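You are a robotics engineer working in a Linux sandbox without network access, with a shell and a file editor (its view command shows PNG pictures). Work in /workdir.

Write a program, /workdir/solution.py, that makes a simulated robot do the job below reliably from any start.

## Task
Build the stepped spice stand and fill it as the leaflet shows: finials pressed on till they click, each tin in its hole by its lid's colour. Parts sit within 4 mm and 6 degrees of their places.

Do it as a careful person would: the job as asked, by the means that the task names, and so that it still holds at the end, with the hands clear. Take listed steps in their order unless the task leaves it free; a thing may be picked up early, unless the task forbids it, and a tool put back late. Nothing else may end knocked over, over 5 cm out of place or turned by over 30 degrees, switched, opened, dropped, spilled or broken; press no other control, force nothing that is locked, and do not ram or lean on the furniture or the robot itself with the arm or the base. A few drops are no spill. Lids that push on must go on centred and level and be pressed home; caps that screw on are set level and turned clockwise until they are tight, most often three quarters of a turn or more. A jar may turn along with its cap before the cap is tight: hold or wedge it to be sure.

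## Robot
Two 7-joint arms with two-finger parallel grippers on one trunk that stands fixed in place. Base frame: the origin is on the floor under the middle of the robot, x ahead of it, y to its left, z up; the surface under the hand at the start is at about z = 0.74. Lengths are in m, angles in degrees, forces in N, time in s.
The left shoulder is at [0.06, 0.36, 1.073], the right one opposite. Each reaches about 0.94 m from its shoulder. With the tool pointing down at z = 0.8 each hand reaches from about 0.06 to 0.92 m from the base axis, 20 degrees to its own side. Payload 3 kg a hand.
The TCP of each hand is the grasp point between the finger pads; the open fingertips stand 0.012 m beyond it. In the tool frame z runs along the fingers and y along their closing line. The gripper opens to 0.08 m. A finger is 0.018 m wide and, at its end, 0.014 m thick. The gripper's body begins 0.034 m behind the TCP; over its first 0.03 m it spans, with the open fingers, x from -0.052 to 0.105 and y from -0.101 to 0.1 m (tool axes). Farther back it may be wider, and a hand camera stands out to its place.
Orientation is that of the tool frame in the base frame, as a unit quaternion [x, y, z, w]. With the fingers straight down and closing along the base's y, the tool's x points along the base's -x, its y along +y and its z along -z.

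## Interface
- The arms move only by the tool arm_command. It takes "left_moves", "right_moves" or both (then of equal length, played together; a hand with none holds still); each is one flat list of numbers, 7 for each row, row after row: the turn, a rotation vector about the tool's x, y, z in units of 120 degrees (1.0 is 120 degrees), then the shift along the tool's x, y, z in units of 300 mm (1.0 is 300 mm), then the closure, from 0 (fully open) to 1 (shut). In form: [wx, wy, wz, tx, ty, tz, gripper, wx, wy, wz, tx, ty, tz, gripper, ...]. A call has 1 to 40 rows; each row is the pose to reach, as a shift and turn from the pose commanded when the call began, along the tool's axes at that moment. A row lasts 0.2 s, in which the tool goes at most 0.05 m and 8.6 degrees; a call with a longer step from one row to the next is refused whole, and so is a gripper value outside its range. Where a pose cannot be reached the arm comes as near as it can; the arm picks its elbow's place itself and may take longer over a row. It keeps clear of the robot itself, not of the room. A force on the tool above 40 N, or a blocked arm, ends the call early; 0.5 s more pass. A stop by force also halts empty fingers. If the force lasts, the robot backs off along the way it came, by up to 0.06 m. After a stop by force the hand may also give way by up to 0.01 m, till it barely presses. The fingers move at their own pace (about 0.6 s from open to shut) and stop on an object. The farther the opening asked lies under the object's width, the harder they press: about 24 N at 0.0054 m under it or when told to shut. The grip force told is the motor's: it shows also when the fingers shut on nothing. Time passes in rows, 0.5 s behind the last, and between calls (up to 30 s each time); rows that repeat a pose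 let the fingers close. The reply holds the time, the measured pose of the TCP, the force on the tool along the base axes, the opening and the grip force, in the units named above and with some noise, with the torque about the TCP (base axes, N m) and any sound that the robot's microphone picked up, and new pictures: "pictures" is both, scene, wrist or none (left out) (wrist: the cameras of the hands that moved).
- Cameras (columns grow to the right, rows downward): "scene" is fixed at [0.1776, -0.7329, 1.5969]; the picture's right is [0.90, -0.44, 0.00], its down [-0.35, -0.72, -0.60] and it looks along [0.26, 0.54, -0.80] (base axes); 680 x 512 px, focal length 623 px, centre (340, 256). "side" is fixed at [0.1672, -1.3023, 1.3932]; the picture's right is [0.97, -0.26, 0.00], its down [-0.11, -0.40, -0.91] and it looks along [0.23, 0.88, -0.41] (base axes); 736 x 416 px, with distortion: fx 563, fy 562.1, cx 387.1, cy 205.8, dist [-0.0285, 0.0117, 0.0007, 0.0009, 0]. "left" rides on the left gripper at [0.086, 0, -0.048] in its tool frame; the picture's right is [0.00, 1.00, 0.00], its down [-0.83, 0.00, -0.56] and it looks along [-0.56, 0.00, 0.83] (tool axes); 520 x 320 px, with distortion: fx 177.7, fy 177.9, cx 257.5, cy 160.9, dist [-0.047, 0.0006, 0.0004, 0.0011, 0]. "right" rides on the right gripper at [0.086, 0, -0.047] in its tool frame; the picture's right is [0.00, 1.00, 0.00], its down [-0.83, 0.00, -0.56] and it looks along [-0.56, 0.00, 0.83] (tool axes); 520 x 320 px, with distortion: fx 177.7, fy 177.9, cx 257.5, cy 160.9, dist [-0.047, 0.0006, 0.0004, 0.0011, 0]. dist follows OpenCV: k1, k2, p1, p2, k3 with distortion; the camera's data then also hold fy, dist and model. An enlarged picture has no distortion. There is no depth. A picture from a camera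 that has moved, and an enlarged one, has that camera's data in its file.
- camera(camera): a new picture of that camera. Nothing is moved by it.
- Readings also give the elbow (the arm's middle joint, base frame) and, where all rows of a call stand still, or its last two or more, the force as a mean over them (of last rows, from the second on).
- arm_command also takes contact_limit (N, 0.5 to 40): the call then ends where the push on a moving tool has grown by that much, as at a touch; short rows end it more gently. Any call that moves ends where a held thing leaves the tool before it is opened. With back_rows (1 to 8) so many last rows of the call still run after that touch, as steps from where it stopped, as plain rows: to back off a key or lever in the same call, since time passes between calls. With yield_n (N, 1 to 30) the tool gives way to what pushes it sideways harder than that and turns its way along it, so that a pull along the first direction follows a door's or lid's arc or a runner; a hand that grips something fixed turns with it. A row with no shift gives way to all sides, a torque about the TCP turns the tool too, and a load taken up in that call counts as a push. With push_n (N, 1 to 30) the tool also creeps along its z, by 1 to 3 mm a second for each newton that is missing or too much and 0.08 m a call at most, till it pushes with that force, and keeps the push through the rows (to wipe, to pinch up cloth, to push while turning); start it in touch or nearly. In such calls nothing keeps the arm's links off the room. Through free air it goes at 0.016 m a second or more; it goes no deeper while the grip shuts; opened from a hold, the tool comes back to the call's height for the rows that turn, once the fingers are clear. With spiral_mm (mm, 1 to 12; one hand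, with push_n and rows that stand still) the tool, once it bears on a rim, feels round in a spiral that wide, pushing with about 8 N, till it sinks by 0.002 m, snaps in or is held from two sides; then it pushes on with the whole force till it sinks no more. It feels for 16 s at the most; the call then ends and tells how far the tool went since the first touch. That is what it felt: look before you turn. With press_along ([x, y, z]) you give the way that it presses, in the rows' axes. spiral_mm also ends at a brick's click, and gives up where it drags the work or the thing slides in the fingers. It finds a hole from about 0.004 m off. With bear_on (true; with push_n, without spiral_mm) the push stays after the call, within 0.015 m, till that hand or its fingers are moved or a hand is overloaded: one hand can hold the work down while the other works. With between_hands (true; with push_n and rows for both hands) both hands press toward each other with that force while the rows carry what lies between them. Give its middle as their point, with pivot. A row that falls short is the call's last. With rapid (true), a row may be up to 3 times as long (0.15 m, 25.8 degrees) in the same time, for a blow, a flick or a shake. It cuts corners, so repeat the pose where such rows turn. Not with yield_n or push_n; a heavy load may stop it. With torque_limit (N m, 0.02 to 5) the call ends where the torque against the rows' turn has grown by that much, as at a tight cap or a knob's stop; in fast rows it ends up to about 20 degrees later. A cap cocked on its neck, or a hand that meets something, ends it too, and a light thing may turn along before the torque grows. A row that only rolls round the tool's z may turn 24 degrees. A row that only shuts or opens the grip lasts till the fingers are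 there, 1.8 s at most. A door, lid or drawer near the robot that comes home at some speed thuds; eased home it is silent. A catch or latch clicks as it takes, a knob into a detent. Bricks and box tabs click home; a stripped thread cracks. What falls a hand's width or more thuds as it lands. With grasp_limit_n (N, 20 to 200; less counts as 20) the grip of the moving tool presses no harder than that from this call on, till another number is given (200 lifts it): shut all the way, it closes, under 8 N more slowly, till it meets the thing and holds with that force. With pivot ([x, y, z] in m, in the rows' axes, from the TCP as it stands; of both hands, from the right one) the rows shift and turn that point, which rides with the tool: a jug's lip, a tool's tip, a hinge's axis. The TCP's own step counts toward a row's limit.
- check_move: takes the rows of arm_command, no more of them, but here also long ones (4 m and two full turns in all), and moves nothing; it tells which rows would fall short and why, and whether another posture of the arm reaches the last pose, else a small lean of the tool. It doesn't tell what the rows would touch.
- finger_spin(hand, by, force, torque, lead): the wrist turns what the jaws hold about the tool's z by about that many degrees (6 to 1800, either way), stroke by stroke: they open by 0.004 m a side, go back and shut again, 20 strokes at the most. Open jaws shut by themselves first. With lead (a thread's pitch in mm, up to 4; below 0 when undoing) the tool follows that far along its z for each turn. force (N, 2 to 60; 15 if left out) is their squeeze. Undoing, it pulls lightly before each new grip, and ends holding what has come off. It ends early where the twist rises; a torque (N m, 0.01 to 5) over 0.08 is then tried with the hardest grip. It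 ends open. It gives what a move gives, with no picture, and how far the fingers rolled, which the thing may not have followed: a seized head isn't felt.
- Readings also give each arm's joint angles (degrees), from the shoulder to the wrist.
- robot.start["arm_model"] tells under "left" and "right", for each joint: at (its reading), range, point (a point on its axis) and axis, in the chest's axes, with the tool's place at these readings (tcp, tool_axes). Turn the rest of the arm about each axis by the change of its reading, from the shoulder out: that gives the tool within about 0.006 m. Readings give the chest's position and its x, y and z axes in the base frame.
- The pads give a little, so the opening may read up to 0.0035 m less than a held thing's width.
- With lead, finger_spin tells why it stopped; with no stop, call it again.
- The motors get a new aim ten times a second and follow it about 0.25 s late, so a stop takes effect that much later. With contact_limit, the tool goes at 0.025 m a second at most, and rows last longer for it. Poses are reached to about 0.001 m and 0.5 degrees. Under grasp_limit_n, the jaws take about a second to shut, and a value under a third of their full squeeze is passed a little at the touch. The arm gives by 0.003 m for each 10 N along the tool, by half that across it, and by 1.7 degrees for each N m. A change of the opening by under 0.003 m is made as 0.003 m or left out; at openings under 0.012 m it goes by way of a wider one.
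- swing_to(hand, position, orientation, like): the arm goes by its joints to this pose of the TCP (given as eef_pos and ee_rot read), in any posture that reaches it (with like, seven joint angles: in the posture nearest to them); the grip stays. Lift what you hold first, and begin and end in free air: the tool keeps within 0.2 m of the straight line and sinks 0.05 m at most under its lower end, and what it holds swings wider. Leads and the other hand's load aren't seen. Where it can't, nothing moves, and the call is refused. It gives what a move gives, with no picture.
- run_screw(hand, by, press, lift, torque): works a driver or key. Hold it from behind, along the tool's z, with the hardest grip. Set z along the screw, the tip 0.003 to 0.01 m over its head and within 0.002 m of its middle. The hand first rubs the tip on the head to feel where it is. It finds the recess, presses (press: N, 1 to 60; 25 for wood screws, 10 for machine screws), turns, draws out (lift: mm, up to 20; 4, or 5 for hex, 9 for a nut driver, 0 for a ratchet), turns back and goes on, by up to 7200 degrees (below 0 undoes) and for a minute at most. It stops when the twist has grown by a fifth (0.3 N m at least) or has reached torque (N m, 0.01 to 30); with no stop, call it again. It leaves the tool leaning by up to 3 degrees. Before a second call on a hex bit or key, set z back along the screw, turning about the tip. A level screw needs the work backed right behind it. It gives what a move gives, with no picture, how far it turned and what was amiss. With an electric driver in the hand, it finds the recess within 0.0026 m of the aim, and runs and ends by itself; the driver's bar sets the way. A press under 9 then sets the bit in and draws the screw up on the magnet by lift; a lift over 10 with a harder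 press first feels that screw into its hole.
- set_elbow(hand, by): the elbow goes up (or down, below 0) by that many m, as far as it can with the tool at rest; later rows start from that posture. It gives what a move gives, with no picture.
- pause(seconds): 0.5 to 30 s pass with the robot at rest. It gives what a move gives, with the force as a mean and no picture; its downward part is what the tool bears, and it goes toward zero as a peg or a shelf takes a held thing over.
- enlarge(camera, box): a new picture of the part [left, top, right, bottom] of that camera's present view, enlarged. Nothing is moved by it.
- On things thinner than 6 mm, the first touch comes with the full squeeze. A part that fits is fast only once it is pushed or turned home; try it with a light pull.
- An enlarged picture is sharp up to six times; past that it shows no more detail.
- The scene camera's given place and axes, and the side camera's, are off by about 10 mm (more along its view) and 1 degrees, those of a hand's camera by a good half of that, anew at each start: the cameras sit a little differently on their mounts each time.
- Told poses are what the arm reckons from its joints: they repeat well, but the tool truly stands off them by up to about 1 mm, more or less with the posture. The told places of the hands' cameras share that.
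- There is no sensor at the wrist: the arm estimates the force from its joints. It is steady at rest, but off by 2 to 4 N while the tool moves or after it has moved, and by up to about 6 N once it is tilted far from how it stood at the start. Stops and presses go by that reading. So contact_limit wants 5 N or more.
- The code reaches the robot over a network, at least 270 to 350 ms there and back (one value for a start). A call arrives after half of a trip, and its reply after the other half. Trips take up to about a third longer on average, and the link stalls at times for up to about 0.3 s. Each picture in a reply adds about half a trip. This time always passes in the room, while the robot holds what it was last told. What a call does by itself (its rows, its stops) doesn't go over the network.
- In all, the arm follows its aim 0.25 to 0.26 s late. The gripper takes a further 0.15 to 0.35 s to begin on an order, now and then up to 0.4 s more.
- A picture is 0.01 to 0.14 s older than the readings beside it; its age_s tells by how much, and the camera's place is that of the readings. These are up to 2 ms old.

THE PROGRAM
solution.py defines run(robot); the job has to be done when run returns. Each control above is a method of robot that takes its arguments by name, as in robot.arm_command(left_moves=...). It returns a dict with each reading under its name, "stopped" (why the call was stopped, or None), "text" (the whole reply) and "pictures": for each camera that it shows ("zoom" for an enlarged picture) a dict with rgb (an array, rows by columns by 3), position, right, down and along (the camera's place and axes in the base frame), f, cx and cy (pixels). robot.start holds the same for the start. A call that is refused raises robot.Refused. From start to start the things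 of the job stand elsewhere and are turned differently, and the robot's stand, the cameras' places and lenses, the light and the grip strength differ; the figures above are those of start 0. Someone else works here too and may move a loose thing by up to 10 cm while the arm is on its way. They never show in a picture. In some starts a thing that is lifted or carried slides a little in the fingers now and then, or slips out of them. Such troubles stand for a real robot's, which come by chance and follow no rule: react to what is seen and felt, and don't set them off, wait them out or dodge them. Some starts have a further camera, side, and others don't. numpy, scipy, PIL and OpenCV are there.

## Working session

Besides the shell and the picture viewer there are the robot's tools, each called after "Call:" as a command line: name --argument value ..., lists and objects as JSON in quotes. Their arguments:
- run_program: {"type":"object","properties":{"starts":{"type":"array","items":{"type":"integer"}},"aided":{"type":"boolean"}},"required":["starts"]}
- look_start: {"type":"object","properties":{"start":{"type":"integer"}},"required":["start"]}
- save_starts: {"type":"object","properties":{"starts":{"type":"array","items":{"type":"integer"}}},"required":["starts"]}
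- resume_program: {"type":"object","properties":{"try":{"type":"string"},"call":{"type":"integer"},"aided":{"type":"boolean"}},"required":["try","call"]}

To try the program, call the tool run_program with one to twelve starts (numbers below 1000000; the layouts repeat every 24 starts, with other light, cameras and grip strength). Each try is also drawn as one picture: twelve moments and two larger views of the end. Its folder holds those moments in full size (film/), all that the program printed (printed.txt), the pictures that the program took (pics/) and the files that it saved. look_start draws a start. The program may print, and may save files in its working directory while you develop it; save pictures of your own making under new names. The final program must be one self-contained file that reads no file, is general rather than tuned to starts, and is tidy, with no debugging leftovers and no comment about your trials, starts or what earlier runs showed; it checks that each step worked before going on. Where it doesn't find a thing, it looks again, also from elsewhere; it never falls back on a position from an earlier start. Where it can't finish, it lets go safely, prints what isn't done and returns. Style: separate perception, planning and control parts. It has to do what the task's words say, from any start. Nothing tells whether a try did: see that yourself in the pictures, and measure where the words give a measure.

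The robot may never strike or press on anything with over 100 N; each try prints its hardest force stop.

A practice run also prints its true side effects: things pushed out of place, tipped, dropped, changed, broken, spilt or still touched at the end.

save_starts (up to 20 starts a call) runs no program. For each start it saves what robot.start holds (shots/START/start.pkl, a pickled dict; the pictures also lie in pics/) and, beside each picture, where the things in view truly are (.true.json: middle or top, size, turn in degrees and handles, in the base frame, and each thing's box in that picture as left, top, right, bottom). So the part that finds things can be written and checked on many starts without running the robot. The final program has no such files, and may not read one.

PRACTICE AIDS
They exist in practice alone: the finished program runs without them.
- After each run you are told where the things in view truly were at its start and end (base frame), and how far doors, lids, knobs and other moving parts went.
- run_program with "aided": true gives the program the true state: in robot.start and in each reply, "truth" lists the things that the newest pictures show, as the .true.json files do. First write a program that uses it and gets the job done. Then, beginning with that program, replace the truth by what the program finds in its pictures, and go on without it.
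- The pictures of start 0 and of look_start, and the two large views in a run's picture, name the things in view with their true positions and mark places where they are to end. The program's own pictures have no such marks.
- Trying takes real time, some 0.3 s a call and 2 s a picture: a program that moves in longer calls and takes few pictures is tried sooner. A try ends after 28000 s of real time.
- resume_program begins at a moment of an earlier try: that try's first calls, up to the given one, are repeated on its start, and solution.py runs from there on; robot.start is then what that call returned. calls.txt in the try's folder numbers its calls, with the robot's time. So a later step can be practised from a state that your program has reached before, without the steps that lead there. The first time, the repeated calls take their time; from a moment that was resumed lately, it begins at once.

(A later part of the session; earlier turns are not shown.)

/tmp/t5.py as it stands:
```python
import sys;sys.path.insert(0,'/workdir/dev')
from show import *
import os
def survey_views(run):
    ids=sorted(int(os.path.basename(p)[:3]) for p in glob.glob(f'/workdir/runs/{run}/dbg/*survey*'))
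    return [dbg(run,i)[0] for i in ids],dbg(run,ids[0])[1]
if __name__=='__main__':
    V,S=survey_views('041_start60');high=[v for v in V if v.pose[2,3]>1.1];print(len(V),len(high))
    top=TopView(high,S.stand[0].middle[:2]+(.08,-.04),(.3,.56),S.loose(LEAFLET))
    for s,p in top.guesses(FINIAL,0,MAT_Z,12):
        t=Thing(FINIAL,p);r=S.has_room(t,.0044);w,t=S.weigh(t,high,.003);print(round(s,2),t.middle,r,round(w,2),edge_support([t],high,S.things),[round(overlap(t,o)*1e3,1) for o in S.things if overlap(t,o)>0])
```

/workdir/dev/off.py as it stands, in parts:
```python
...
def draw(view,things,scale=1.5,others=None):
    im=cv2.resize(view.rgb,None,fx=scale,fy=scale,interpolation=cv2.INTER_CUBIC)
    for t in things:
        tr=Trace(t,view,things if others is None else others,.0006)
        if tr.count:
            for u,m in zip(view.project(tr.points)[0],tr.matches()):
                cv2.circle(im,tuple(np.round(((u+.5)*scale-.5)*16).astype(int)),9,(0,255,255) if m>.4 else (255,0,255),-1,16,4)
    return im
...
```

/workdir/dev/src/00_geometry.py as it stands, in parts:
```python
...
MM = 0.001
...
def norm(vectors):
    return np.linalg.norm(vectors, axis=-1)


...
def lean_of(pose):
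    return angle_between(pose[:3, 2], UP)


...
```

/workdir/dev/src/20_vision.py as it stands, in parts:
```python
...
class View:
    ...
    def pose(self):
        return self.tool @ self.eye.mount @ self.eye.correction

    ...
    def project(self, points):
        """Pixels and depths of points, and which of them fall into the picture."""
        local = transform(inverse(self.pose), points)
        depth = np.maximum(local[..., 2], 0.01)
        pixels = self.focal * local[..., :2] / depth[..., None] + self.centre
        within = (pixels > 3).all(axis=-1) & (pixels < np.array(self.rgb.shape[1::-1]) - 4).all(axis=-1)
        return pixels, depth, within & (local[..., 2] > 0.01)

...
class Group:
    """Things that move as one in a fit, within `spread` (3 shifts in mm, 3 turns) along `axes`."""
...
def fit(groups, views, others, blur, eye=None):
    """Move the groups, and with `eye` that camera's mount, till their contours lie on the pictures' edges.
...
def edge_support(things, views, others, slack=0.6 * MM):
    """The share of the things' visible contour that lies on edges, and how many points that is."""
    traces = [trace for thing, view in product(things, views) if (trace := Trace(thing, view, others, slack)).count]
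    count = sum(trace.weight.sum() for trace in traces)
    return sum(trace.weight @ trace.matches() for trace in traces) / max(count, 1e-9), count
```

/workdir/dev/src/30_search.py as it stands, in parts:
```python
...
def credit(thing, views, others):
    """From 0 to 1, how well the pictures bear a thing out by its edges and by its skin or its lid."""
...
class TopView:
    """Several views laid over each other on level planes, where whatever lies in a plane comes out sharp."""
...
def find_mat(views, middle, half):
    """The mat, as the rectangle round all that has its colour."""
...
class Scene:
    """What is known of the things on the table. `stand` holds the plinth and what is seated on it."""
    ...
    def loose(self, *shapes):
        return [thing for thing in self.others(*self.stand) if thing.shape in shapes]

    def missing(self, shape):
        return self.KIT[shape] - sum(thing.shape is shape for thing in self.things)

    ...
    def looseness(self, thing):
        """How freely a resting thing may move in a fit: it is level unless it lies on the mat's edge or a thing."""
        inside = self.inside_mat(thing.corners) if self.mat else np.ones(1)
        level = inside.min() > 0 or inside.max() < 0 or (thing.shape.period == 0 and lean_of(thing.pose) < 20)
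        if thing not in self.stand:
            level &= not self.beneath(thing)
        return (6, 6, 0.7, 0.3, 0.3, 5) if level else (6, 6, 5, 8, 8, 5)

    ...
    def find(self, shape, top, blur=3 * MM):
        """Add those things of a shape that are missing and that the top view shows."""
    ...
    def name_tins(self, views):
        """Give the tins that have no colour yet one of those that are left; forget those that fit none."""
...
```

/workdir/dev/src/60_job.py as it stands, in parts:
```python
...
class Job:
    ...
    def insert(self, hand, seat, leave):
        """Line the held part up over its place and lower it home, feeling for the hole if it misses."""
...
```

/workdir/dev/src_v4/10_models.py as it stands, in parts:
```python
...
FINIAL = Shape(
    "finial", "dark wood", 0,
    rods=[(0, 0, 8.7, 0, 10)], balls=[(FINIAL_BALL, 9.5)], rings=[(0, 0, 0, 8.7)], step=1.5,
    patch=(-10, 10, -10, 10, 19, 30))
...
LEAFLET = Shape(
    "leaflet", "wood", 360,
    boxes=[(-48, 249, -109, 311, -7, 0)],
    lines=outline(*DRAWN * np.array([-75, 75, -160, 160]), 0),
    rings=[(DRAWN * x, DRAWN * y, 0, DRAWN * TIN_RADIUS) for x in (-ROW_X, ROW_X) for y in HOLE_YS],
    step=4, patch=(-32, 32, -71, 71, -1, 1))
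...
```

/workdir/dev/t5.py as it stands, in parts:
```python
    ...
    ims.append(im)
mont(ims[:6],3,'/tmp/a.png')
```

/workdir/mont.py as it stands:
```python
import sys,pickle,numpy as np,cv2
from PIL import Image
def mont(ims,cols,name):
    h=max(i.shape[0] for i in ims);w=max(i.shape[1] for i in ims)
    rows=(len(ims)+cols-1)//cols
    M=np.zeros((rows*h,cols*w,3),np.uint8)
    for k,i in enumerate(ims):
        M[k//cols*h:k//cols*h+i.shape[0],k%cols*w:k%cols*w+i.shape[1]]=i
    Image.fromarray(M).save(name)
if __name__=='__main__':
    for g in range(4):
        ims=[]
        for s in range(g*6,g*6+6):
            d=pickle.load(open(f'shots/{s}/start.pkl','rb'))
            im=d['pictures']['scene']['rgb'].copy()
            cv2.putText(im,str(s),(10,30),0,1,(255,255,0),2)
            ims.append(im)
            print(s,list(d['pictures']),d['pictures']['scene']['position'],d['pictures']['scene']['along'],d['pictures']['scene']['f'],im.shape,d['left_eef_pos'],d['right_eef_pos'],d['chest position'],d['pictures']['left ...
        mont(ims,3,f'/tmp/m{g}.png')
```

Call:
run_program --starts '[60,68,69,70,71,72,73,74,75,76,77,78]'

```text
start 60: the program ran to its end; ended at 704 s after 343 calls; force stops 0; side effects: none; picture: runs/042_start60/film.png
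truly, at the start (base frame, m): rack plinth middle [0.413, -0.142, 0.769], turned -92.0 degrees; stepped side middle [0.397, -0.342, 0.799], turned -92.0 degrees; stepped side middle [0.395, -0.392, 0.799], turned -92.0 degrees; riser block middle [0.478, -0.474, 0.769], turned -2.0 degrees; holed rail middle [0.546, -0.146, 0.756], turned -92.0 degrees; holed rail middle [0.632, -0.149, 0.756], turned -92.0 degrees; basil tin middle [0.57, 0.066, 0.792], turned -107.0 degrees; caraway tin middle [0.436, 0.137, 0.792], turned -90.0 degrees; chilli tin middle [0.504, 0.135, 0.792], turned -73.0 degrees; fennel tin middle [0.623, 0.033, 0.792], turned 1.0 degrees; juniper tin middle [0.377, 0.194, 0.78], turned -158.0 degrees; mace tin middle [0.504, 0.049, 0.792], turned 96.0 degrees; mustard tin middle [0.649, 0.14, 0.792], turned -179.0 degrees; nigella tin middle [0.366, 0.072, 0.792], turned -90.0 degrees; sesame tin middle [0.572, 0.133, 0.792], turned -73.0 degrees; sumac tin middle [0.434, 0.07, 0.792], turned -107.0 degrees
truly, at the end (base frame, m): rack plinth middle [0.411, -0.143, 0.769], turned -92.0 degrees; stepped side middle [0.415, -0.006, 0.807], turned -92.0 degrees; stepped side middle [0.407, -0.279, 0.807], turned -92.0 degrees; riser block middle [0.443, -0.144, 0.789], turned 89.0 degrees; holed rail middle [0.441, -0.144, 0.841], turned 88.0 degrees; holed rail middle [0.38, -0.142, 0.806], turned -92.0 degrees; basil tin middle [0.444, -0.042, 0.847], turned -154.0 degrees; caraway tin middle [0.441, -0.092, 0.847], turned -151.0 degrees; chilli tin middle [0.44, -0.144, 0.847], turned -134.0 degrees; fennel tin middle [0.439, -0.195, 0.847], turned -16.0 degrees; juniper tin middle [0.438, -0.245, 0.847], turned 156.0 degrees; mace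 tin middle [0.383, -0.04, 0.812], turned 5.0 degrees; mustard tin middle [0.382, -0.091, 0.812], turned -166.0 degrees; nigella tin middle [0.38, -0.142, 0.812], turned -136.0 degrees; sesame tin middle [0.379, -0.193, 0.812], turned -134.0 degrees; sumac tin middle [0.377, -0.244, 0.812], turned -168.0 degrees
the stand is built and filled
seated 19 t 704.0 cpu 103

start 68: the program ran to its end; ended at 784 s after 379 calls; force stops 0; side effects: none; picture: runs/042_start68/film.png
truly, at the start (base frame, m): rack plinth middle [0.49, -0.009, 0.769], turned -89.0 degrees; stepped side middle [0.482, -0.21, 0.799], turned -89.0 degrees; stepped side middle [0.482, -0.26, 0.799], turned -89.0 degrees; riser block middle [0.577, -0.402, 0.769], turned -40.0 degrees; holed rail middle [0.623, -0.008, 0.756], turned -89.0 degrees; holed rail middle [0.709, -0.007, 0.756], turned -89.0 degrees; basil tin middle [0.639, 0.205, 0.792], turned -104.0 degrees; caraway tin middle [0.486, 0.288, 0.792], turned 89.0 degrees; chilli tin middle [0.543, 0.271, 0.792], turned 82.0 degrees; fennel tin middle [0.707, 0.206, 0.792], turned -104.0 degrees; juniper tin middle [0.416, 0.357, 0.758], turned -1.0 degrees; mace tin middle [0.571, 0.204, 0.792], turned -70.0 degrees; mustard tin middle [0.706, 0.273, 0.792], turned -104.0 degrees; nigella tin middle [0.419, 0.225, 0.792], turned -117.0 degrees; sesame tin middle [0.647, 0.263, 0.792], turned 12.0 degrees; sumac tin middle [0.496, 0.219, 0.792], turned -87.0 degrees
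truly, at the end (base frame, m): rack plinth middle [0.49, -0.01, 0.769], turned -89.0 degrees; stepped side middle [0.491, -0.147, 0.807], turned -90.0 degrees; stepped side middle [0.489, 0.127, 0.807], turned -89.0 degrees; riser block middle [0.521, -0.009, 0.789], turned 91.0 degrees; holed rail middle [0.46, -0.01, 0.806], turned 90.0 degrees; holed rail middle [0.522, -0.01, 0.841], turned -90.0 degrees; basil tin middle [0.522, 0.092, 0.847], turned -44.0 degrees; caraway tin middle [0.521, 0.041, 0.847], turned 74.0 degrees; chilli tin middle [0.522, -0.01, 0.847], turned 67.0 degrees; fennel tin middle [0.523, -0.061, 0.847], turned -149.0 degrees; juniper tin middle [0.523, -0.112, 0.847], turned -135.0 degrees; mace tin middle [0.458, 0.092, 0.812], turned -40.0 degrees; mustard tin middle [0.459, 0.041, 0.812], turned -104.0 degrees; nigella tin middle [0.461, -0.009, 0.812], turned 169.0 degrees; sesame tin middle [0.461, -0.061, 0.812], turned -62.0 degrees; sumac tin middle [0.461, -0.11, 0.812], turned -72.0 degrees
back right finial: no way to take the finial
back right finial: the finial isn't where it was
the stand is built and filled
seated 19 t 783.3 cpu 113

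start 69: the program did not end by itself; ended at 67 s after 38 calls; force stops 0; side effects: none; picture: runs/042_start69/film.png
truly, at the start (base frame, m): rack plinth middle [0.483, -0.01, 0.769], turned -93.0 degrees; stepped side middle [0.463, -0.21, 0.799], turned -93.0 degrees; stepped side middle [0.461, -0.26, 0.799], turned -93.0 degrees; riser block middle [0.575, -0.37, 0.769], turned -13.0 degrees; holed rail middle [0.616, -0.017, 0.756], turned -93.0 degrees; holed rail middle [0.72, 0.001, 0.756], turned 94.0 degrees; basil tin middle [0.644, 0.195, 0.792], turned -108.0 degrees; caraway tin middle [0.511, 0.269, 0.792], turned -91.0 degrees; chilli tin middle [0.577, 0.374, 0.758], turned 175.0 degrees; fennel tin middle [0.712, 0.192, 0.792], turned -108.0 degrees; juniper tin middle [0.458, 0.286, 0.792], turned -165.0 degrees; mace tin middle [0.576, 0.198, 0.792], turned -74.0 degrees; mustard tin middle [0.737, 0.27, 0.792], turned 97.0 degrees; nigella tin middle [0.44, 0.205, 0.792], turned -91.0 degrees; sesame tin middle [0.676, 0.26, 0.792], turned 127.0 degrees; sumac tin middle [0.508, 0.202, 0.792], turned -108.0 degrees
truly, at the end (base frame, m): rack plinth middle [0.483, -0.01, 0.769], turned -93.0 degrees; stepped side middle [0.463, -0.21, 0.799], turned -93.0 degrees; stepped side middle [0.461, -0.26, 0.799], turned -93.0 degrees; riser block middle [0.575, -0.37, 0.769], turned -13.0 degrees; holed rail middle [0.616, -0.017, 0.756], turned -93.0 degrees; holed rail middle [0.72, 0.001, 0.756], turned 94.0 degrees; basil tin middle [0.644, 0.195, 0.792], turned -108.0 degrees; caraway tin middle [0.511, 0.269, 0.792], turned -91.0 degrees; chilli tin middle [0.577, 0.374, 0.758], turned 175.0 degrees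; fennel tin middle [0.712, 0.192, 0.792], turned -108.0 degrees; juniper tin middle [0.458, 0.286, 0.792], turned -165.0 degrees; mace tin middle [0.576, 0.198, 0.792], turned -74.0 degrees; mustard tin middle [0.737, 0.27, 0.792], turned 97.0 degrees; nigella tin middle [0.44, 0.205, 0.792], turned -91.0 degrees; sesame tin middle [0.676, 0.26, 0.792], turned 127.0 degrees; sumac tin middle [0.508, 0.202, 0.792], turned -108.0 degrees

start 70: the simulator could not run this start; take another

start 71: the program ran to its end; ended at 745 s after 356 calls; force stops 0; side effects: none; picture: runs/042_start71/film.png
truly, at the start (base frame, m): rack plinth middle [0.375, -0.198, 0.769], turned -88.0 degrees; stepped side middle [0.373, -0.398, 0.799], turned -88.0 degrees; stepped side middle [0.375, -0.448, 0.799], turned -88.0 degrees; riser block middle [0.463, -0.525, 0.769], turned 2.0 degrees; holed rail middle [0.508, -0.193, 0.756], turned -88.0 degrees; holed rail middle [0.594, -0.189, 0.756], turned -88.0 degrees; basil tin middle [0.518, 0.021, 0.792], turned -103.0 degrees; caraway tin middle [0.353, 0.137, 0.78], turned 113.0 degrees; chilli tin middle [0.448, 0.085, 0.792], turned -69.0 degrees; fennel tin middle [0.604, 0.025, 0.792], turned 64.0 degrees; juniper tin middle [0.312, 0.08, 0.792], turned -86.0 degrees; mace tin middle [0.45, 0.018, 0.792], turned -69.0 degrees; mustard tin middle [0.604, 0.189, 0.758], turned -178.0 degrees; nigella tin middle [0.314, 0.013, 0.792], turned -86.0 degrees; sesame tin middle [0.516, 0.088, 0.792], turned -69.0 degrees; sumac tin middle [0.382, 0.016, 0.792], turned -103.0 degrees
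truly, at the end (base frame, m): rack plinth middle [0.376, -0.197, 0.769], turned -88.0 degrees; stepped side middle [0.382, -0.335, 0.807], turned -88.0 degrees; stepped side middle [0.37, -0.06, 0.807], turned -88.0 degrees; riser block middle [0.407, -0.195, 0.789], turned 93.0 degrees; holed rail middle [0.408, -0.196, 0.841], turned 92.0 degrees; holed rail middle [0.346, -0.199, 0.806], turned -87.0 degrees; basil tin middle [0.404, -0.095, 0.847], turned -85.0 degrees; caraway tin middle [0.406, -0.146, 0.847], turned 85.0 degrees; chilli tin middle [0.409, -0.197, 0.847], turned -66.0 degrees; fennel tin middle [0.412, -0.248, 0.847], turned 52.0 degrees; juniper tin middle [0.414, -0.298, 0.847], turned -128.0 degrees; mace tin middle [0.341, -0.097, 0.812], turned -153.0 degrees; mustard tin middle [0.343, -0.148, 0.812], turned 76.0 degrees; nigella tin middle [0.347, -0.198, 0.812], turned -113.0 degrees; sesame tin middle [0.349, -0.249, 0.812], turned -126.0 degrees; sumac tin middle [0.351, -0.3, 0.812], turned -143.0 degrees
the stand is built and filled
seated 19 t 744.5 cpu 101

start 72: the simulator could not run this start; take another

start 73: the program ran to its end; ended at 725 s after 351 calls; force stops 0; side effects: none; picture: runs/042_start73/film.png
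truly, at the start (base frame, m): rack plinth middle [0.456, -0.049, 0.769], turned -91.0 degrees; stepped side middle [0.442, -0.249, 0.799], turned -91.0 degrees; stepped side middle [0.441, -0.299, 0.799], turned -91.0 degrees; riser block middle [0.503, -0.449, 0.768], turned -152.0 degrees; holed rail middle [0.589, -0.052, 0.756], turned -91.0 degrees; holed rail middle [0.675, -0.054, 0.756], turned -91.0 degrees; basil tin middle [0.611, 0.161, 0.792], turned -106.0 degrees; caraway tin middle [0.454, 0.247, 0.792], turned -56.0 degrees; chilli tin middle [0.533, 0.255, 0.792], turned -87.0 degrees; fennel tin middle [0.703, 0.15, 0.792], turned 93.0 degrees; juniper tin middle [0.371, 0.261, 0.792], turned -168.0 degrees; mace tin middle [0.537, 0.19, 0.792], turned -21.0 degrees; mustard tin middle [0.7, 0.26, 0.792], turned 25.0 degrees; nigella tin middle [0.413, 0.15, 0.792], turned 90.0 degrees; sesame tin middle [0.613, 0.254, 0.792], turned 132.0 degrees; sumac tin middle [0.475, 0.163, 0.792], turned -106.0 degrees
truly, at the end (base frame, m): rack plinth middle [0.456, -0.051, 0.769], turned -91.0 degrees; stepped side middle [0.461, 0.086, 0.807], turned -91.0 degrees; stepped side middle [0.454, -0.188, 0.807], turned -91.0 degrees; riser block middle [0.488, -0.052, 0.789], turned -91.0 degrees; holed rail middle [0.489, -0.053, 0.841], turned 89.0 degrees; holed rail middle [0.427, -0.051, 0.806], turned -91.0 degrees; basil tin middle [0.492, 0.048, 0.847], turned -108.0 degrees; caraway tin middle [0.49, -0.002, 0.847], turned -72.0 degrees; chilli tin middle [0.49, -0.054, 0.847], turned -119.0 degrees; fennel tin middle [0.488, -0.104, 0.847], turned 62.0 degrees; juniper tin middle [0.487, -0.155, 0.847], turned 161.0 degrees; mace tin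 middle [0.43, 0.052, 0.812], turned 34.0 degrees; mustard tin middle [0.429, 0.0, 0.812], turned 24.0 degrees; nigella tin middle [0.428, -0.05, 0.812], turned -1.0 degrees; sesame tin middle [0.426, -0.101, 0.812], turned 146.0 degrees; sumac tin middle [0.425, -0.153, 0.812], turned -168.0 degrees
the stand is built and filled
seated 19 t 724.7 cpu 106

start 74: the simulator could not run this start; take another

start 75: the simulator could not run this start; take another

start 76: the simulator could not run this start; take another

start 77: the simulator could not run this start; take another

start 78: the simulator could not run this start; take another
```

```bash
cd /workdir/runs/042_start69; ls -la . pics dbg 2>/dev/null | head -60; cat printed.txt; tail -5 calls.txt | cut -c1-300; tail -5 trace.txt | cut -c1-300; free -m; uptime; ps aux --sort=-%mem | head -8 | cut -c1-200; ls /workdir/runs | grep 042; df -h /workdir /tmp
```

```text
.:
total 1548
drwxr-xr-x   4 agent agent    4096 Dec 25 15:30 .
drwxr-xr-x 155 agent agent    4096 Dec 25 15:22 ..
-rw-r--r--   1 agent agent     746 Jan  1  1970 calls.txt
drwxr-xr-x   2 agent agent    4096 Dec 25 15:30 film
-rw-r--r--   1 agent agent 1451961 Jan  1  1970 film.png
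drwxr-xr-x   2 agent agent    4096 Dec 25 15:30 pics
-rw-r--r--   1 agent agent       0 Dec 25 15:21 printed.txt
-rw-r--r--   1 agent agent  104883 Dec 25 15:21 solution.py
-rw-r--r--   1 agent agent    2479 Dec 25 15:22 trace.txt

pics:
total 6148
drwxr-xr-x 2 agent agent   4096 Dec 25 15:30 .
drwxr-xr-x 4 agent agent   4096 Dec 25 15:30 ..
-rw-r--r-- 1 agent agent    272 Jan  1  1970 000_left.json
-rw-r--r-- 1 agent agent 234577 Jan  1  1970 000_left.png
-rw-r--r-- 1 agent agent    272 Jan  1  1970 000_right.json
-rw-r--r-- 1 agent agent 276239 Jan  1  1970 000_right.png
-rw-r--r-- 1 agent agent    198 Jan  1  1970 000_scene.json
-rw-r--r-- 1 agent agent 498094 Jan  1  1970 000_scene.png
-rw-r--r-- 1 agent agent    277 Jan  1  1970 000_side.json
-rw-r--r-- 1 agent agent 394739 Jan  1  1970 000_side.png
-rw-r--r-- 1 agent agent    192 Jan  1  1970 003_zoom.json
-rw-r--r-- 1 agent agent 269792 Jan  1  1970 003_zoom.png
-rw-r--r-- 1 agent agent    199 Jan  1  1970 006_zoom.json
-rw-r--r-- 1 agent agent 271799 Jan  1  1970 006_zoom.png
-rw-r--r-- 1 agent agent    198 Jan  1  1970 008_zoom.json
-rw-r--r-- 1 agent agent 281944 Jan  1  1970 008_zoom.png
-rw-r--r-- 1 agent agent    203 Jan  1  1970 011_zoom.json
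-rw-r--r-- 1 agent agent 274155 Jan  1  1970 011_zoom.png
-rw-r--r-- 1 agent agent    199 Jan  1  1970 013_zoom.json
-rw-r--r-- 1 agent agent 262349 Jan  1  1970 013_zoom.png
-rw-r--r-- 1 agent agent    193 Jan  1  1970 017_zoom.json
-rw-r--r-- 1 agent agent 257712 Jan  1  1970 017_zoom.png
-rw-r--r-- 1 agent agent    191 Jan  1  1970 018_zoom.json
-rw-r--r-- 1 agent agent 264778 Jan  1  1970 018_zoom.png
-rw-r--r-- 1 agent agent    196 Jan  1  1970 020_zoom.json
-rw-r--r-- 1 agent agent 259831 Jan  1  1970 020_zoom.png
-rw-r--r-- 1 agent agent    195 Jan  1  1970 022_zoom.json
-rw-r--r-- 1 agent agent 263214 Jan  1  1970 022_zoom.png
-rw-r--r-- 1 agent agent    195 Jan  1  1970 024_zoom.json
-rw-r--r-- 1 agent agent 271087 Jan  1  1970 024_zoom.png
-rw-r--r-- 1 agent agent    196 Jan  1  1970 027_zoom.json
-rw-r--r-- 1 agent agent 274213 Jan  1  1970 027_zoom.png
-rw-r--r-- 1 agent agent    199 Jan  1  1970 031_zoom.json
-rw-r--r-- 1 agent agent 226020 Jan  1  1970 031_zoom.png
-rw-r--r-- 1 agent agent    199 Jan  1  1970 033_zoom.json
-rw-r--r-- 1 agent agent 252336 Jan  1  1970 033_zoom.png
-rw-r--r-- 1 agent agent    202 Jan  1  1970 036_zoom.json
-rw-r--r-- 1 agent agent 223811 Jan  1  1970 036_zoom.png
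-rw-r--r-- 1 agent agent    202 Jan  1  1970 038_zoom.json
-rw-r--r-- 1 agent agent 213837 Jan  1  1970 038_zoom.png
-rw-r--r-- 1 agent agent    192 Jan  1  1970 042_zoom.json
-rw-r--r-- 1 agent agent 214532 Jan  1  1970 042_zoom.png
-rw-r--r-- 1 agent agent    193 Jan  1  1970 043_zoom.json
-rw-r--r-- 1 agent agent 226478 Jan  1  1970 043_zoom.png
-rw-r--r-- 1 agent agent    194 Jan  1  1970 045_zoom.json
-rw-r--r-- 1 agent agent 211075 Jan  1  1970 045_zoom.png
34 62.7 s enlarge
35 63.2 s enlarge
36 65.5 s arm_command
37 65.9 s enlarge
38 66.4 s enlarge
  51.8 c28    arm l 11 [93.7 59.1 10.6]  -> [507.7  54.2 994. ] F [1.4, 0.4, -0.1] w 0.08 0.1 q [-6, 6, 41, 125, -5, 50, -72]
  55.2 c30    arm l 10 [-79.2 -18.4  28.6]  -> [462.9 -14.1 965.2] F [1.1, 1.1, -1.7] w 0.08 0.0 q [2, 7, 44, 132, -40, 36, -94]
  60.6 c32    arm l 20 [ 131.9 -110.7  -31.6]  -> [ 552.7  114.2 1043.7] F [0.2, -0.4, -0.4] w 0.08 0.0 q [-4, 9, 30, 111, 0, 72, -1]
  62.4 c33    arm l 5 [ -0.5  29.6 -18.7]  -> [ 570.3  140.4 1059.3] F [1.1, 1.0, -1.2] w 0.08 0.0 q [-6, 14, 30, 102, 0, 82, 24]
  65.5 c36    arm l 6 [ -0.  219.9  -0.2]  -> [ 570.   360.  1059.3] F [1.0, 1.0, -0.2] w 0.08 0.1 q [-19, 5, 19, 112, -2, 82, 1]
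               total        used        free      shared  buff/cache   available
Mem:            3984         583        3158          13         490        3401
Swap:              0           0           0
 15:42:17 up  8:25,  0 users,  load average: 1.96, 7.16, 11.77
USER       PID %CPU %MEM    VSZ   RSS TTY      STAT START   TIME COMMAND
root         1  0.8  0.3  68664 15388 ?        S<Ll 07:17   4:19 /process_api --firecracker-init --addr 0.0.0.0:2024 --max-ws-buffer-size 32768 --block-local-connections --log-vsock-port 5002 --contro
agent    28045  0.0  0.1   7112  4228 ?        R    15:42   0:00 ps aux --sort=-%mem
agent    28047  0.0  0.0   7696  3384 ?        S    15:42   0:00 cut -c1-200
agent    28046  0.0  0.0   7696  3292 ?        S    15:42   0:00 head -8
agent      446  0.0  0.0   6000  3260 ?        Ss   07:17   0:00 bash /dev/fd/3
042_start60
042_start68
042_start69
042_start70
042_start71
042_start72
042_start73
042_start74
042_start75
042_start76
042_start77
042_start78
Filesystem      Size  Used Avail Use% Mounted on
/dev/vda        252G  8.2G   73G  11% /
/dev/vda        252G  8.2G   73G  11% /
```

```bash
cd /workdir/dev; cat trace.py; sed -n 95,125p src/30_search.py
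```

```text
# ---- development trace (not part of the final file) ----
import pickle, time, traceback, os
np.set_printoptions(precision=2,suppress=True,linewidth=200)
_log=open('trace.txt','w');_T=[0.0];_N=[0,0];_J=[None]
def say(*a): print(f'{_T[0]:6.1f} c{_N[0]}',*a,file=_log,flush=True)
def tw(T): return np.r_[place_of(T)*1e3,turn_vector(T)]
class Spy:
    def __init__(s,r): s.r=r;s.start=r.start;s.Refused=r.Refused
    def __getattr__(s,n):
        def f(**k):
            d=getattr(s.r,n)(**k);_N[0]+=1;_T[0]=d.get('t',_T[0])
            if n=='check_move':
                if 'short' in d['text']: say('   check',d['text'][-200:])
            elif n!='enlarge':
                a=k.get('hand') or('left' if 'left_moves' in k else 'right');m=k.get(a+'_moves',[0]*7)
                extra=[l for l in d['text'].splitlines() if not l.startswith(("t:","left_","right_","chest")) and "joints allow" not in l]
                say('  ',n[:3],a[0],len(m)//7,(np.array(m[-4:-1])*300).round(1),{x:y for x,y in k.items() if 'moves' not in x} or '','->',np.array(d.get(a+'_eef_pos',[0]))*1e3,'F',d.get(a+'_wrist_force'),'w',d.get(a+'_gripper_width'),d.get(a+'_grip_force'),'q',[round(x) for x in d.get(a+'_joint angles',[])],*[l.replace('the force on the tool changed by as much as was asked','LIM').split('; the commanded')[0] for l in extra])
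            return d
        return f
SH={s.name:s for s in(PLINTH,SIDE,RISER,RAIL,FINIAL,TIN,LEAFLET)}
_V=[]
def snap(tag,views=None):
    """save the newest view with the present beliefs"""
    j=_J[0];os.makedirs('dbg',exist_ok=True)
    for v in views or _V[-1:]:
        _N[1]+=1
        pickle.dump(dict(jpg=cv2.imencode('.png',v.rgb)[1],f=v.focal,c=v.centre,tool=v.tool,mount=v.eye.mount,cor=v.eye.correction,cast=v.eye.cast,casts={n:h.eye.cast for n,h in j.hands.items()},opening=v.opening,things=[(t.shape.name,t.pose,t.colour,t in j.scene.stand) for t in j.scene.things],eyes={n:(h.eye.mount,h.eye.correction) for n,h in j.hands.items()},out=j.out,mat=j.scene.mat and (j.scene.mat.shape.boxes,j.scene.mat.pose)),open(f'dbg/{_N[1]:03d}_{tag}.pkl','wb'))
def hook(cls,name,after=None,before=None):
    f=getattr(cls,name)
    def g(s,*a,**k):
        b=before(s,*a) if before else None
        try: r=f(s,*a,**k)
        except Trouble as e:
            if not hasattr(e,'told'): e.told=1;say('TROUBLE',name,e);snap('trouble')
            raise
        if after: after(s,r,b,*a)
        return r
    setattr(cls,name,g)
def _look(s,v,b,*a): v.opening=s.opening;_V.append(v);del _V[:-30]
hook(Hand,'look',_look)
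def _survey(s,r,b):
    say('SURVEY',{sh.name:s.scene.missing(sh) for sh in s.scene.KIT if s.scene.missing(sh)},*[np.r_[tw(h.eye.correction),h.eye.cast[:2]] for h in s.hands.values()],'cpu',round(time.process_time()));snap('survey',_V)
hook(Job,'survey',_survey)
def _off(s,seat,t):
    g=seat.goal(s.plinth);return tw(inverse(g)@nearest_alike(t.pose,t.shape,g))
def _last(t): return _V[-2:] if t.shape.high[1]>.1 else _V[-1:]
def _sight(s,r,b,hand,seat,*a):
    t=hand.load.thing;g=seat.goal(s.plinth)
    say('sight',seat.name,'slid',tw(hand.load.pose@inverse(b[0])),'stand',tw(inverse(b[1])@s.plinth.pose)[[0,1,2,5]],'goal',tw(inverse(b[2])@g)[[0,1,2,5]],'off',_off(s,seat,t),'cr',round(credit(t,_last(t),s.scene.things),2),round(edge_support(s.scene.stand,_last(t),s.scene.things)[0],2),f'#{_N[1]+1}');snap('sight',_last(t))
hook(Job,'sight',_sight,lambda s,h,seat,*a:(h.load.pose,s.plinth.pose,seat.goal(s.plinth)))
def _take(s,r,b,plan,*a):
    t=plan.thing;say('TOOK',t.name,'moved',tw(inverse(b)@t.pose),'cr',round(credit(t,_last(t),s.scene.things),2),tin_tint(t,_V[-1:],s.scene.things) if t.shape is TIN else '',f'#{_N[1]+1}');snap('take',_last(t))
hook(Job,'take',_take,lambda s,p,*a:(say('TAKE',p.thing.name,p.arm.name,round(p.cost,1),place_of(p.grip.pose)*1e3,'at',p.thing.middle*1e3,'lean',round(lean_of(p.thing.pose)),*[round(heading_of(x@FINGERS_DOWN)) for x in(p.take,p.leave)]),p.thing.pose)[1])
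def _seated(s,r,b,hand,seat,t):
    say('SEATED',seat.name,r,_off(s,seat,t),round(credit(t,_last(t),s.scene.things),2),f'#{_N[1]+1}','cpu',round(time.process_time()));snap('seated',_last(t))
hook(Job,'seated',_seated)
_S=[None]
hook(Job,'insert',lambda s,r,b,hand,seat,*a:say('INSERTED',seat.name,_off(s,seat,hand.load.thing)),lambda s,h,seat,*a:_S.__setitem__(0,seat))
hook(Hand,'feel_in',lambda h,r,b,*a:say('FELT',_S[0].name,b,'->',_off(_J[0],_S[0],h.load.thing)),lambda h,*a:_off(_J[0],_S[0],h.load.thing))
def _insp(s,r,b,spot):
    say('INSPECT',np.array(spot[:2]),'gone',[t.name for t in b if t not in s.scene.things],'new',[(t.name,(t.middle*1e3).round().tolist(),round(lean_of(t.pose))) for t in s.scene.things if t not in b],'missing',{sh.name:s.scene.missing(sh) for sh in s.scene.KIT if s.scene.missing(sh)},f'#{_N[1]+1}');snap('inspect',_V[-3:])
hook(Job,'inspect',_insp,lambda s,*a:list(s.scene.things))
hook(Job,'press',lambda s,r,b,h,*a:say('PRESSED',h.clicked));hook(Job,'bring');hook(Job,'rehearse',lambda s,r,b,p:r or say('SHUNNED',p.thing.name,p.arm.name,len(p.arm.shunned),tw(p.take),tw(p.leave)));hook(Hand,'untangle',lambda h,*a:say('UNTANGLED',tw(h.pose)));hook(Job,'check_tins',lambda s,*a:say('CHECK',np.array([credit(x.thing,_V[-3:],s.scene.things) for x in s.seats[9:] if x.thing]),np.array([norm(_off(s,x,x.thing)[:3]) for x in s.seats[9:] if x.thing]).round(1)));hook(Job,'roll',lambda s,r,b,p:say('ROLLED',p.thing.name,p.arm.name,tw(p.take),tw(p.leave)[:3]));hook(Job,'set_down',lambda s,*a:say('SETDOWN'))
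def run(robot):
    j=_J[0]=Job(Spy(robot))
    try: j.run()
    except Exception as e: say(traceback.format_exc());print('EXC',repr(e))
    say('END',sum(s.thing is not None for s in j.seats));print('seated',sum(s.thing is not None for s in j.seats),'t',_T[0],'cpu',round(time.process_time()))


@cache
def stencil(shape, rest):
    """A resting thing seen from above: its pose, points on its edges with their bearings, points on its skin."""
    thing = Thing(shape, RESTS[shape][rest][0] @ frame(-shape.creases[0].mean(axis=0)))
    thing.pose = shift(z=-thing.surface[:, 2].min()) @ thing.pose
    eye = np.array([0.001, 0.002, 10.0])
    points, ways = shape.contour(transform(inverse(thing.pose), eye))
    points, ways = transform(thing.pose, points), ways @ thing.pose[:3, :3].T
    gaps = points[None] - points[:, None]
    covered = ((norm(gaps[..., :2]) < 0.7 * shape.step + 0.8 * MM) & (gaps[..., 2] > 4 * MM)).any(axis=1)
    keep = ~covered & ~thing.hides(points, eye, 0.4 * MM) & (abs(ways[:, 2]) < 0.8)
    points, bearings = points[keep], np.degrees(np.arctan2(ways[keep, 1], ways[keep, 0]))
    skin = transform(thing.pose, shape.skin_points)
    skin = skin[~thing.hides(skin + MM * UP, eye, 0.1 * MM) & (thing.distance(skin + MM * UP) > 0.3 * MM)]
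    few = np.random.default_rng(0).permutation(len(points))[:64]
    return thing.pose, points[few], bearings[few], skin[:20]


class TopView:
    """Several views laid over each other on level planes, where whatever lies in a plane comes out sharp."""

    def __init__(self, views, middle, half, ignored=()):
        self.views, self.masks, self.layers = views, [view.mask(ignored) for view in views], {}
        self.middle, self.half, self.close = np.array(middle), np.array(half), max(half) < 0.3
        spans = [np.arange(m - h, m + h, CELL) for m, h in zip(middle, half)]
        self.grid = np.stack(np.meshgrid(*spans, indexing="ij"), axis=-1)

    def covers(self, point, margin):
        return (abs(point[:2] - self.middle) < self.half - margin).all()
```

```bash
cd /workdir/dev; export OMP_NUM_THREADS=1; sort /tmp/r1[ab].txt | grep DIFF | cut -c1-230 | tail -n +8; cat > /tmp/q3.py <<'E'
import sys,resource; sys.path.insert(0,'/workdir/dev');sys.path.insert(0,'/tmp')
from t5 import *
def rss(t): print(t,resource.getrusage(0).ru_maxrss//1024,'MB',round(time.process_time(),1),'s',flush=True)
rss('import')
V,S0=survey_views(sys.argv[1]);print(len(V),V[0].rgb.shape,V[0].rgb.dtype);rss('load')
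S=Scene();S.things=[S0.stand[0]]+S0.loose(LEAFLET);S.stand=S.things[:1]
for v in V: v.slopes,v.grain
rss('slopes')
middle,half=S.stand[0].middle[:2]+(.08,-.04),(.3,.56)
S.mat=find_mat(V,middle,half);rss('mat')
high=[v for v in V if v.pose[2,3]>1.1]
top=TopView(high,middle,half,S.loose(LEAFLET))
for sh in S.KIT: S.find(sh,top);rss(f'{sh.name} layers {len(top.layers)} missing {S.missing(sh)}')
S.name_tins(high)
for e in {v.eye.correction.tobytes() for v in V}:
    W=[v for v in V if v.eye.correction.tobytes()==e]
    for v in W: v.eye=W[0].eye
    fit([Group([t],S.looseness(t)) for t in S.things],W,[],1.5*MM,W[0].eye);rss('fit')
print([(t.name,round(min(norm(t.middle-o.middle) for o in S0.things)*1e3,1)) for t in S.things])
E
python3 /tmp/q3.py 042_start68
```

```text
034_start0 324 DIFF 25s [('purple tin', [363.0, -178.0, 839.0], 50, 0.84), ('teal tin', [437.0, -118.0, 847.0], 1, 0.75)] ('was', []) {'tin': 9}
034_start2 147 DIFF 650s [('purple tin', [359.0, -85.0, 862.0], 90, 0.84)] ('was', []) {'tin': 1}
034_start2 45 DIFF 40s [('holed rail', [485.0, -81.0, 764.0], 0, 0.82)] ('was', [('holed rail', [484.0, -81.0, 764.0], 0), ('holed rail', [493.0, -81.0, 755.0], 1)]) 
034_start6 102 DIFF 8s [] ('was', [('finial', [359.0, 139.0, 839.0], 91)]) {'finial': 1}
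034_start6 118 DIFF 41s [('riser block', [467.0, -344.0, 786.0], 90, 0.86)] ('was', [('riser block', [574.0, -153.0, 778.0], 3)]) {'finial': 1}
034_start6 137 DIFF 27s [('riser block', [467.0, -344.0, 786.0], 90, 0.86)] ('was', [('riser block', [567.0, -164.0, 800.0], 11)]) 
034_start6 141 DIFF 35s [('riser block', [467.0, -344.0, 786.0], 90, 0.86)] ('was', [('riser block', [569.0, -157.0, 795.0], 18)]) 
034_start6 145 DIFF 50s [('riser block', [467.0, -344.0, 786.0], 90, 0.85)] ('was', [('riser block', [574.0, -151.0, 777.0], 2)]) 
034_start6 31 DIFF 38s [('riser block', [467.0, -344.0, 786.0], 90, 0.9)] ('was', [('riser block', [569.0, -184.0, 784.0], 13)]) {'finial': 2}
034_start6 43 DIFF 67s [('riser block', [467.0, -344.0, 786.0], 90, 0.82)] ('was', [('riser block', [567.0, -161.0, 799.0], 11)]) {'finial': 1}
034_start6 65 DIFF 62s [('riser block', [467.0, -344.0, 786.0], 90, 0.85)] ('was', [('riser block', [569.0, -150.0, 796.0], 17)]) {'finial': 1}
034_start6 77 DIFF 9s [] ('was', [('finial', [556.0, -73.0, 769.0], 88)]) {'finial': 1}
034_start6 84 DIFF 40s [('riser block', [467.0, -344.0, 786.0], 90, 0.86)] ('was', [('riser block', [569.0, -169.0, 796.0], 18)]) {'finial': 1}
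041_start60 20 DIFF 8s [] ('was', [('finial', [466.0, -8.0, 765.0], 85)]) 
041_start60 28 DIFF 6s [] ('was', [('finial', [466.0, -9.0, 765.0], 85)]) 
041_start60 32 DIFF 8s [] ('was', [('finial', [470.0, -7.0, 768.0], 0)]) 
import 95 MB 0.3 s
19 (321, 520, 3) uint8
load 107 MB 0.3 s
slopes 220 MB 0.4 s
mat 286 MB 0.9 s
plinth layers 0 missing 0 286 MB 0.9 s
leaflet layers 0 missing 0 286 MB 0.9 s
holed rail layers 2 missing 0 299 MB 3.6 s
stepped side layers 10 missing 0 363 MB 6.2 s
riser block layers 12 missing 0 379 MB 7.4 s
tin layers 17 missing 0 419 MB 14.8 s
finial layers 17 missing 0 419 MB 16.5 s
fit 420 MB 17.8 s
fit 420 MB 19.9 s
[('plinth', np.float64(0.0)), ('leaflet', np.float64(0.0)), ('holed rail', np.float64(1.0)), ('holed rail', np.float64(0.8)), ('stepped side', np.float64(1.6)), ('stepped side', np.float64(1.0)), ('riser block', np.float64(0.1)), ('orange tin', np.float64(0.5)), ('red tin', np.float64(1.5)), ('purple tin', np.float64(0.6)), ('black tin', np.float64(0.8)), ('teal tin', np.float64(0.3)), ('blue tin', np.float64(1.4)), ('brown tin', np.float64(1.4)), ('green tin', np.float64(0.4)), ('white tin', np.float64(0.2)), ('yellow tin', np.float64(1.7)), ('finial', np.float64(0.3)), ('finial', np.float64(0.3)), ('finial', np.float64(0.3)), ('finial', np.float64(9.2))]
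```

```bash
cd /workdir/dev; export OMP_NUM_THREADS=1; grep -E "SURVEY|INSPECT|TROUB|TAKE fin|TOOK fin" ../runs/042_start68/trace.txt | cut -c1-220; cat > /tmp/q4.py <<'E'
import sys; sys.path.insert(0,'/workdir/dev');sys.path.insert(0,'/tmp')
from t5 import *
V,S=survey_views(sys.argv[1]);high=[v for v in V if v.pose[2,3]>1.1]
ims=[]
for t in S.loose(FINIAL):
    print(t.middle*1e3,lean_of(t.pose),credit(t,high,S.things),edge_support([t],high,S.things))
    for v in [v for v in high if v.project(t.middle[None])[2][0]][:5]:
        im=draw(v,[t],5);c=(v.project(t.middle[None])[0][0]*5).astype(int);im=cv2.copyMakeBorder(im,150,150,150,150,0);ims.append(im[c[1]:c[1]+300,c[0]:c[0]+300])
    while len(ims)%5: ims.append(ims[-1]*0)
mont(ims,5,'/tmp/a.png')
E
python3 /tmp/q4.py 042_start68
```

```text
  69.0 c38 SURVEY {} [ 1.8  -3.06 15.57 -0.07 -0.17  0.06  0.02 -0.06] [ 0.6  -4.29 -6.23 -0.68  0.36 -0.45  0.   -0.03] cpu 80
 228.1 c125 TAKE finial right 2.3 [ 0.  0. 17.] at [ 590.26 -246.18  763.59] lean 0 60 136
 241.2 c129 TOOK finial moved [-0.04 -0.28  0.49 -0.02 -0.01 -0.  ] cr 0.96  #52
 260.0 c140 TAKE finial right 1.7 [ 0.  0. 17.] at [ 618.89 -185.87  763.54] lean 0 105 46
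 271.9 c144 TOOK finial moved [-0.17 -0.72  0.33  0.03 -0.02  0.01] cr 0.95  #56
 286.8 c154 TAKE finial right 2.1 [ 0.  0. 17.] at [ 688.85 -195.21  763.55] lean 0 60 91
 298.3 c158 TOOK finial moved [-0.01 -0.11  0.34  0.05  0.05  0.01] cr 0.93  #60
 327.2 c172 TROUBLE bring no way to take the finial
 339.7 c178 INSPECT [ 0.75 -0.3 ] gone ['finial'] new [('finial', [749.0, -296.0, 764.0], 0)] missing {} #66
 339.7 c180 TAKE finial right 2.0 [ 0.  0. 17.] at [ 749.07 -295.55  763.64] lean 0 45 61
 346.3 c182 TROUBLE take the finial isn't where it was
 355.7 c188 INSPECT [ 0.75 -0.3 ] gone [] new [('finial', [734.0, -358.0, 764.0], 0)] missing {} #70
 355.7 c190 TAKE finial right 2.7 [ 0.  0. 17.] at [ 734.17 -357.63  763.56] lean 0 45 61
 367.2 c194 TOOK finial moved [-0.04 -0.38  0.1   0.    0.03  0.  ] cr 0.94  #73
 777.5 c378 INSPECT [ 0.49 -0.01] gone [] new [] missing {} #119
[ 618.893 -185.874  763.536] 0.18834698389980198 0.8020391412373137 (np.float64(0.8020391412373137), np.float64(104.90654277604472))
[ 590.263 -246.179  763.589] 0.04372111676126409 0.8517814433624248 (np.float64(0.8517814433624248), np.float64(101.22257066778538))
[ 688.845 -195.214  763.549] 0.06325333095198254 0.7847247332443417 (np.float64(0.7847247332443417), np.float64(61.9427789968514))
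[ 752.233 -296.635  755.03 ] 71.94918079171036 0.3313863000401912 (np.float64(0.3487537518921116), np.float64(59.762707655669104))
```

View /tmp/a.png

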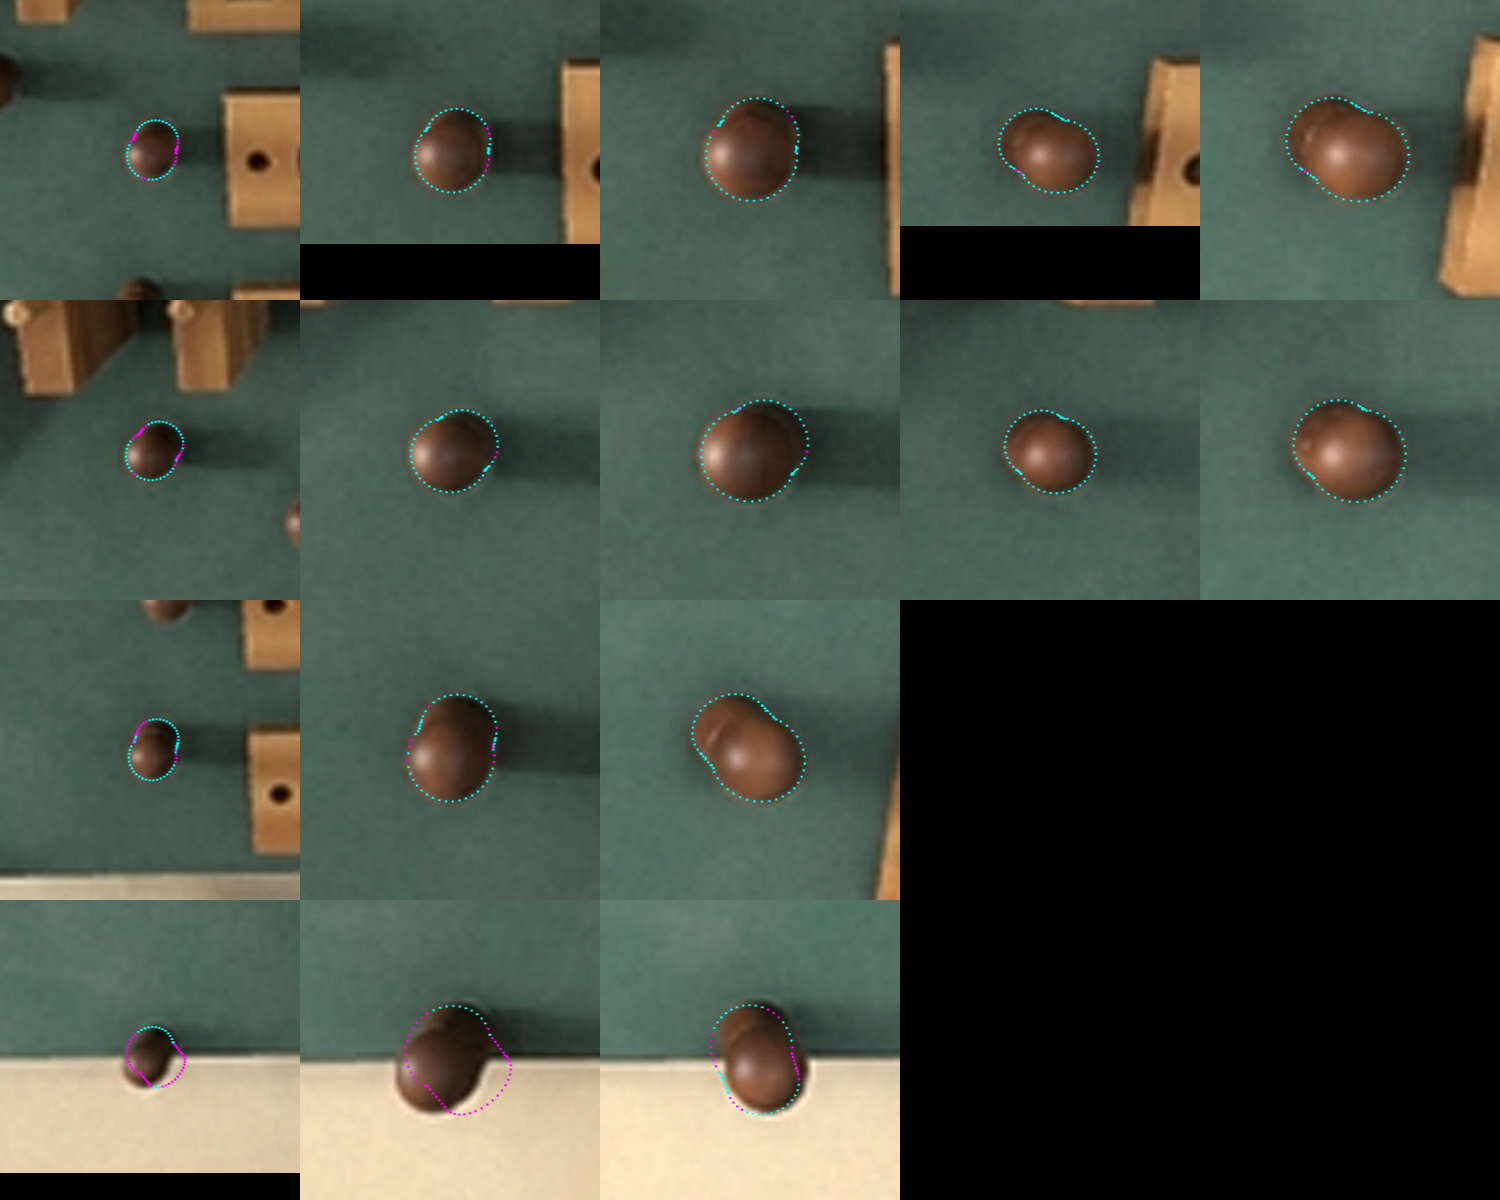

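```bash
cd /workdir/dev; export OMP_NUM_THREADS=1; cp -r src src_v5; cat > /tmp/b1.py <<'E'
import numpy as np,time,cv2
for dt,acc in ((np.float32,np.float32),(np.int16,np.int16),(np.int8,np.int16)):
    M=[(np.random.rand(240,448)*100).astype(dt) for _ in range(200)]
    t=time.time()
    for r in range(20):
        tot=np.zeros((240,448),acc)
        for m in M: tot[3:,5:]+=m[:-3,:-5]
    print(dt,time.time()-t)
E
python3 /tmp/b1.py; grep -n "smooth\|coarse\|slopes" src/*.py off.py show.py trace.py | cut -c1-170
```

```text
<class 'numpy.float32'> 0.21703314781188965
<class 'numpy.int16'> 0.14666032791137695
<class 'numpy.int8'> 0.12256669998168945
src/20_vision.py:38:    def smooth(self):
src/20_vision.py:42:    def coarse(self):
src/20_vision.py:43:        return cv2.GaussianBlur(self.smooth, (0, 0), self.focal / 400)
src/20_vision.py:46:    def slopes(self):
src/20_vision.py:47:        return [cv2.Sobel(self.smooth, -1, dx, 1 - dx, ksize=3, scale=1 / 8) for dx in (1, 0)]
src/20_vision.py:52:        return max(2.0, 1.5 * float(np.median(np.hypot(*map(norm, self.slopes)))))
src/20_vision.py:96:        gx, gy = (sum(self.sample(slope, line + k * ways[:, None]) for k in (-1.5, 0, 1.5)) / 3 for slope in self.slopes)
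src/30_search.py:48:            tints.append(view.eye.tint(view.sample(view.smooth, view.project(seen)[0])))
src/30_search.py:132:            rgb = view.sample(view.coarse, pixels)
src/50_control.py:156:        slopes = local[:, :2] / np.maximum(local[:, 2:], 0.01)
src/50_control.py:157:        r = np.minimum(norm(slopes), 2.2)[:, None]
src/50_control.py:159:        pixels = unit(slopes) * r * (1 + k1 * r ** 2 + k2 * r ** 4) * self.lens["f"] + (self.lens["cx"], self.lens["cy"])
```

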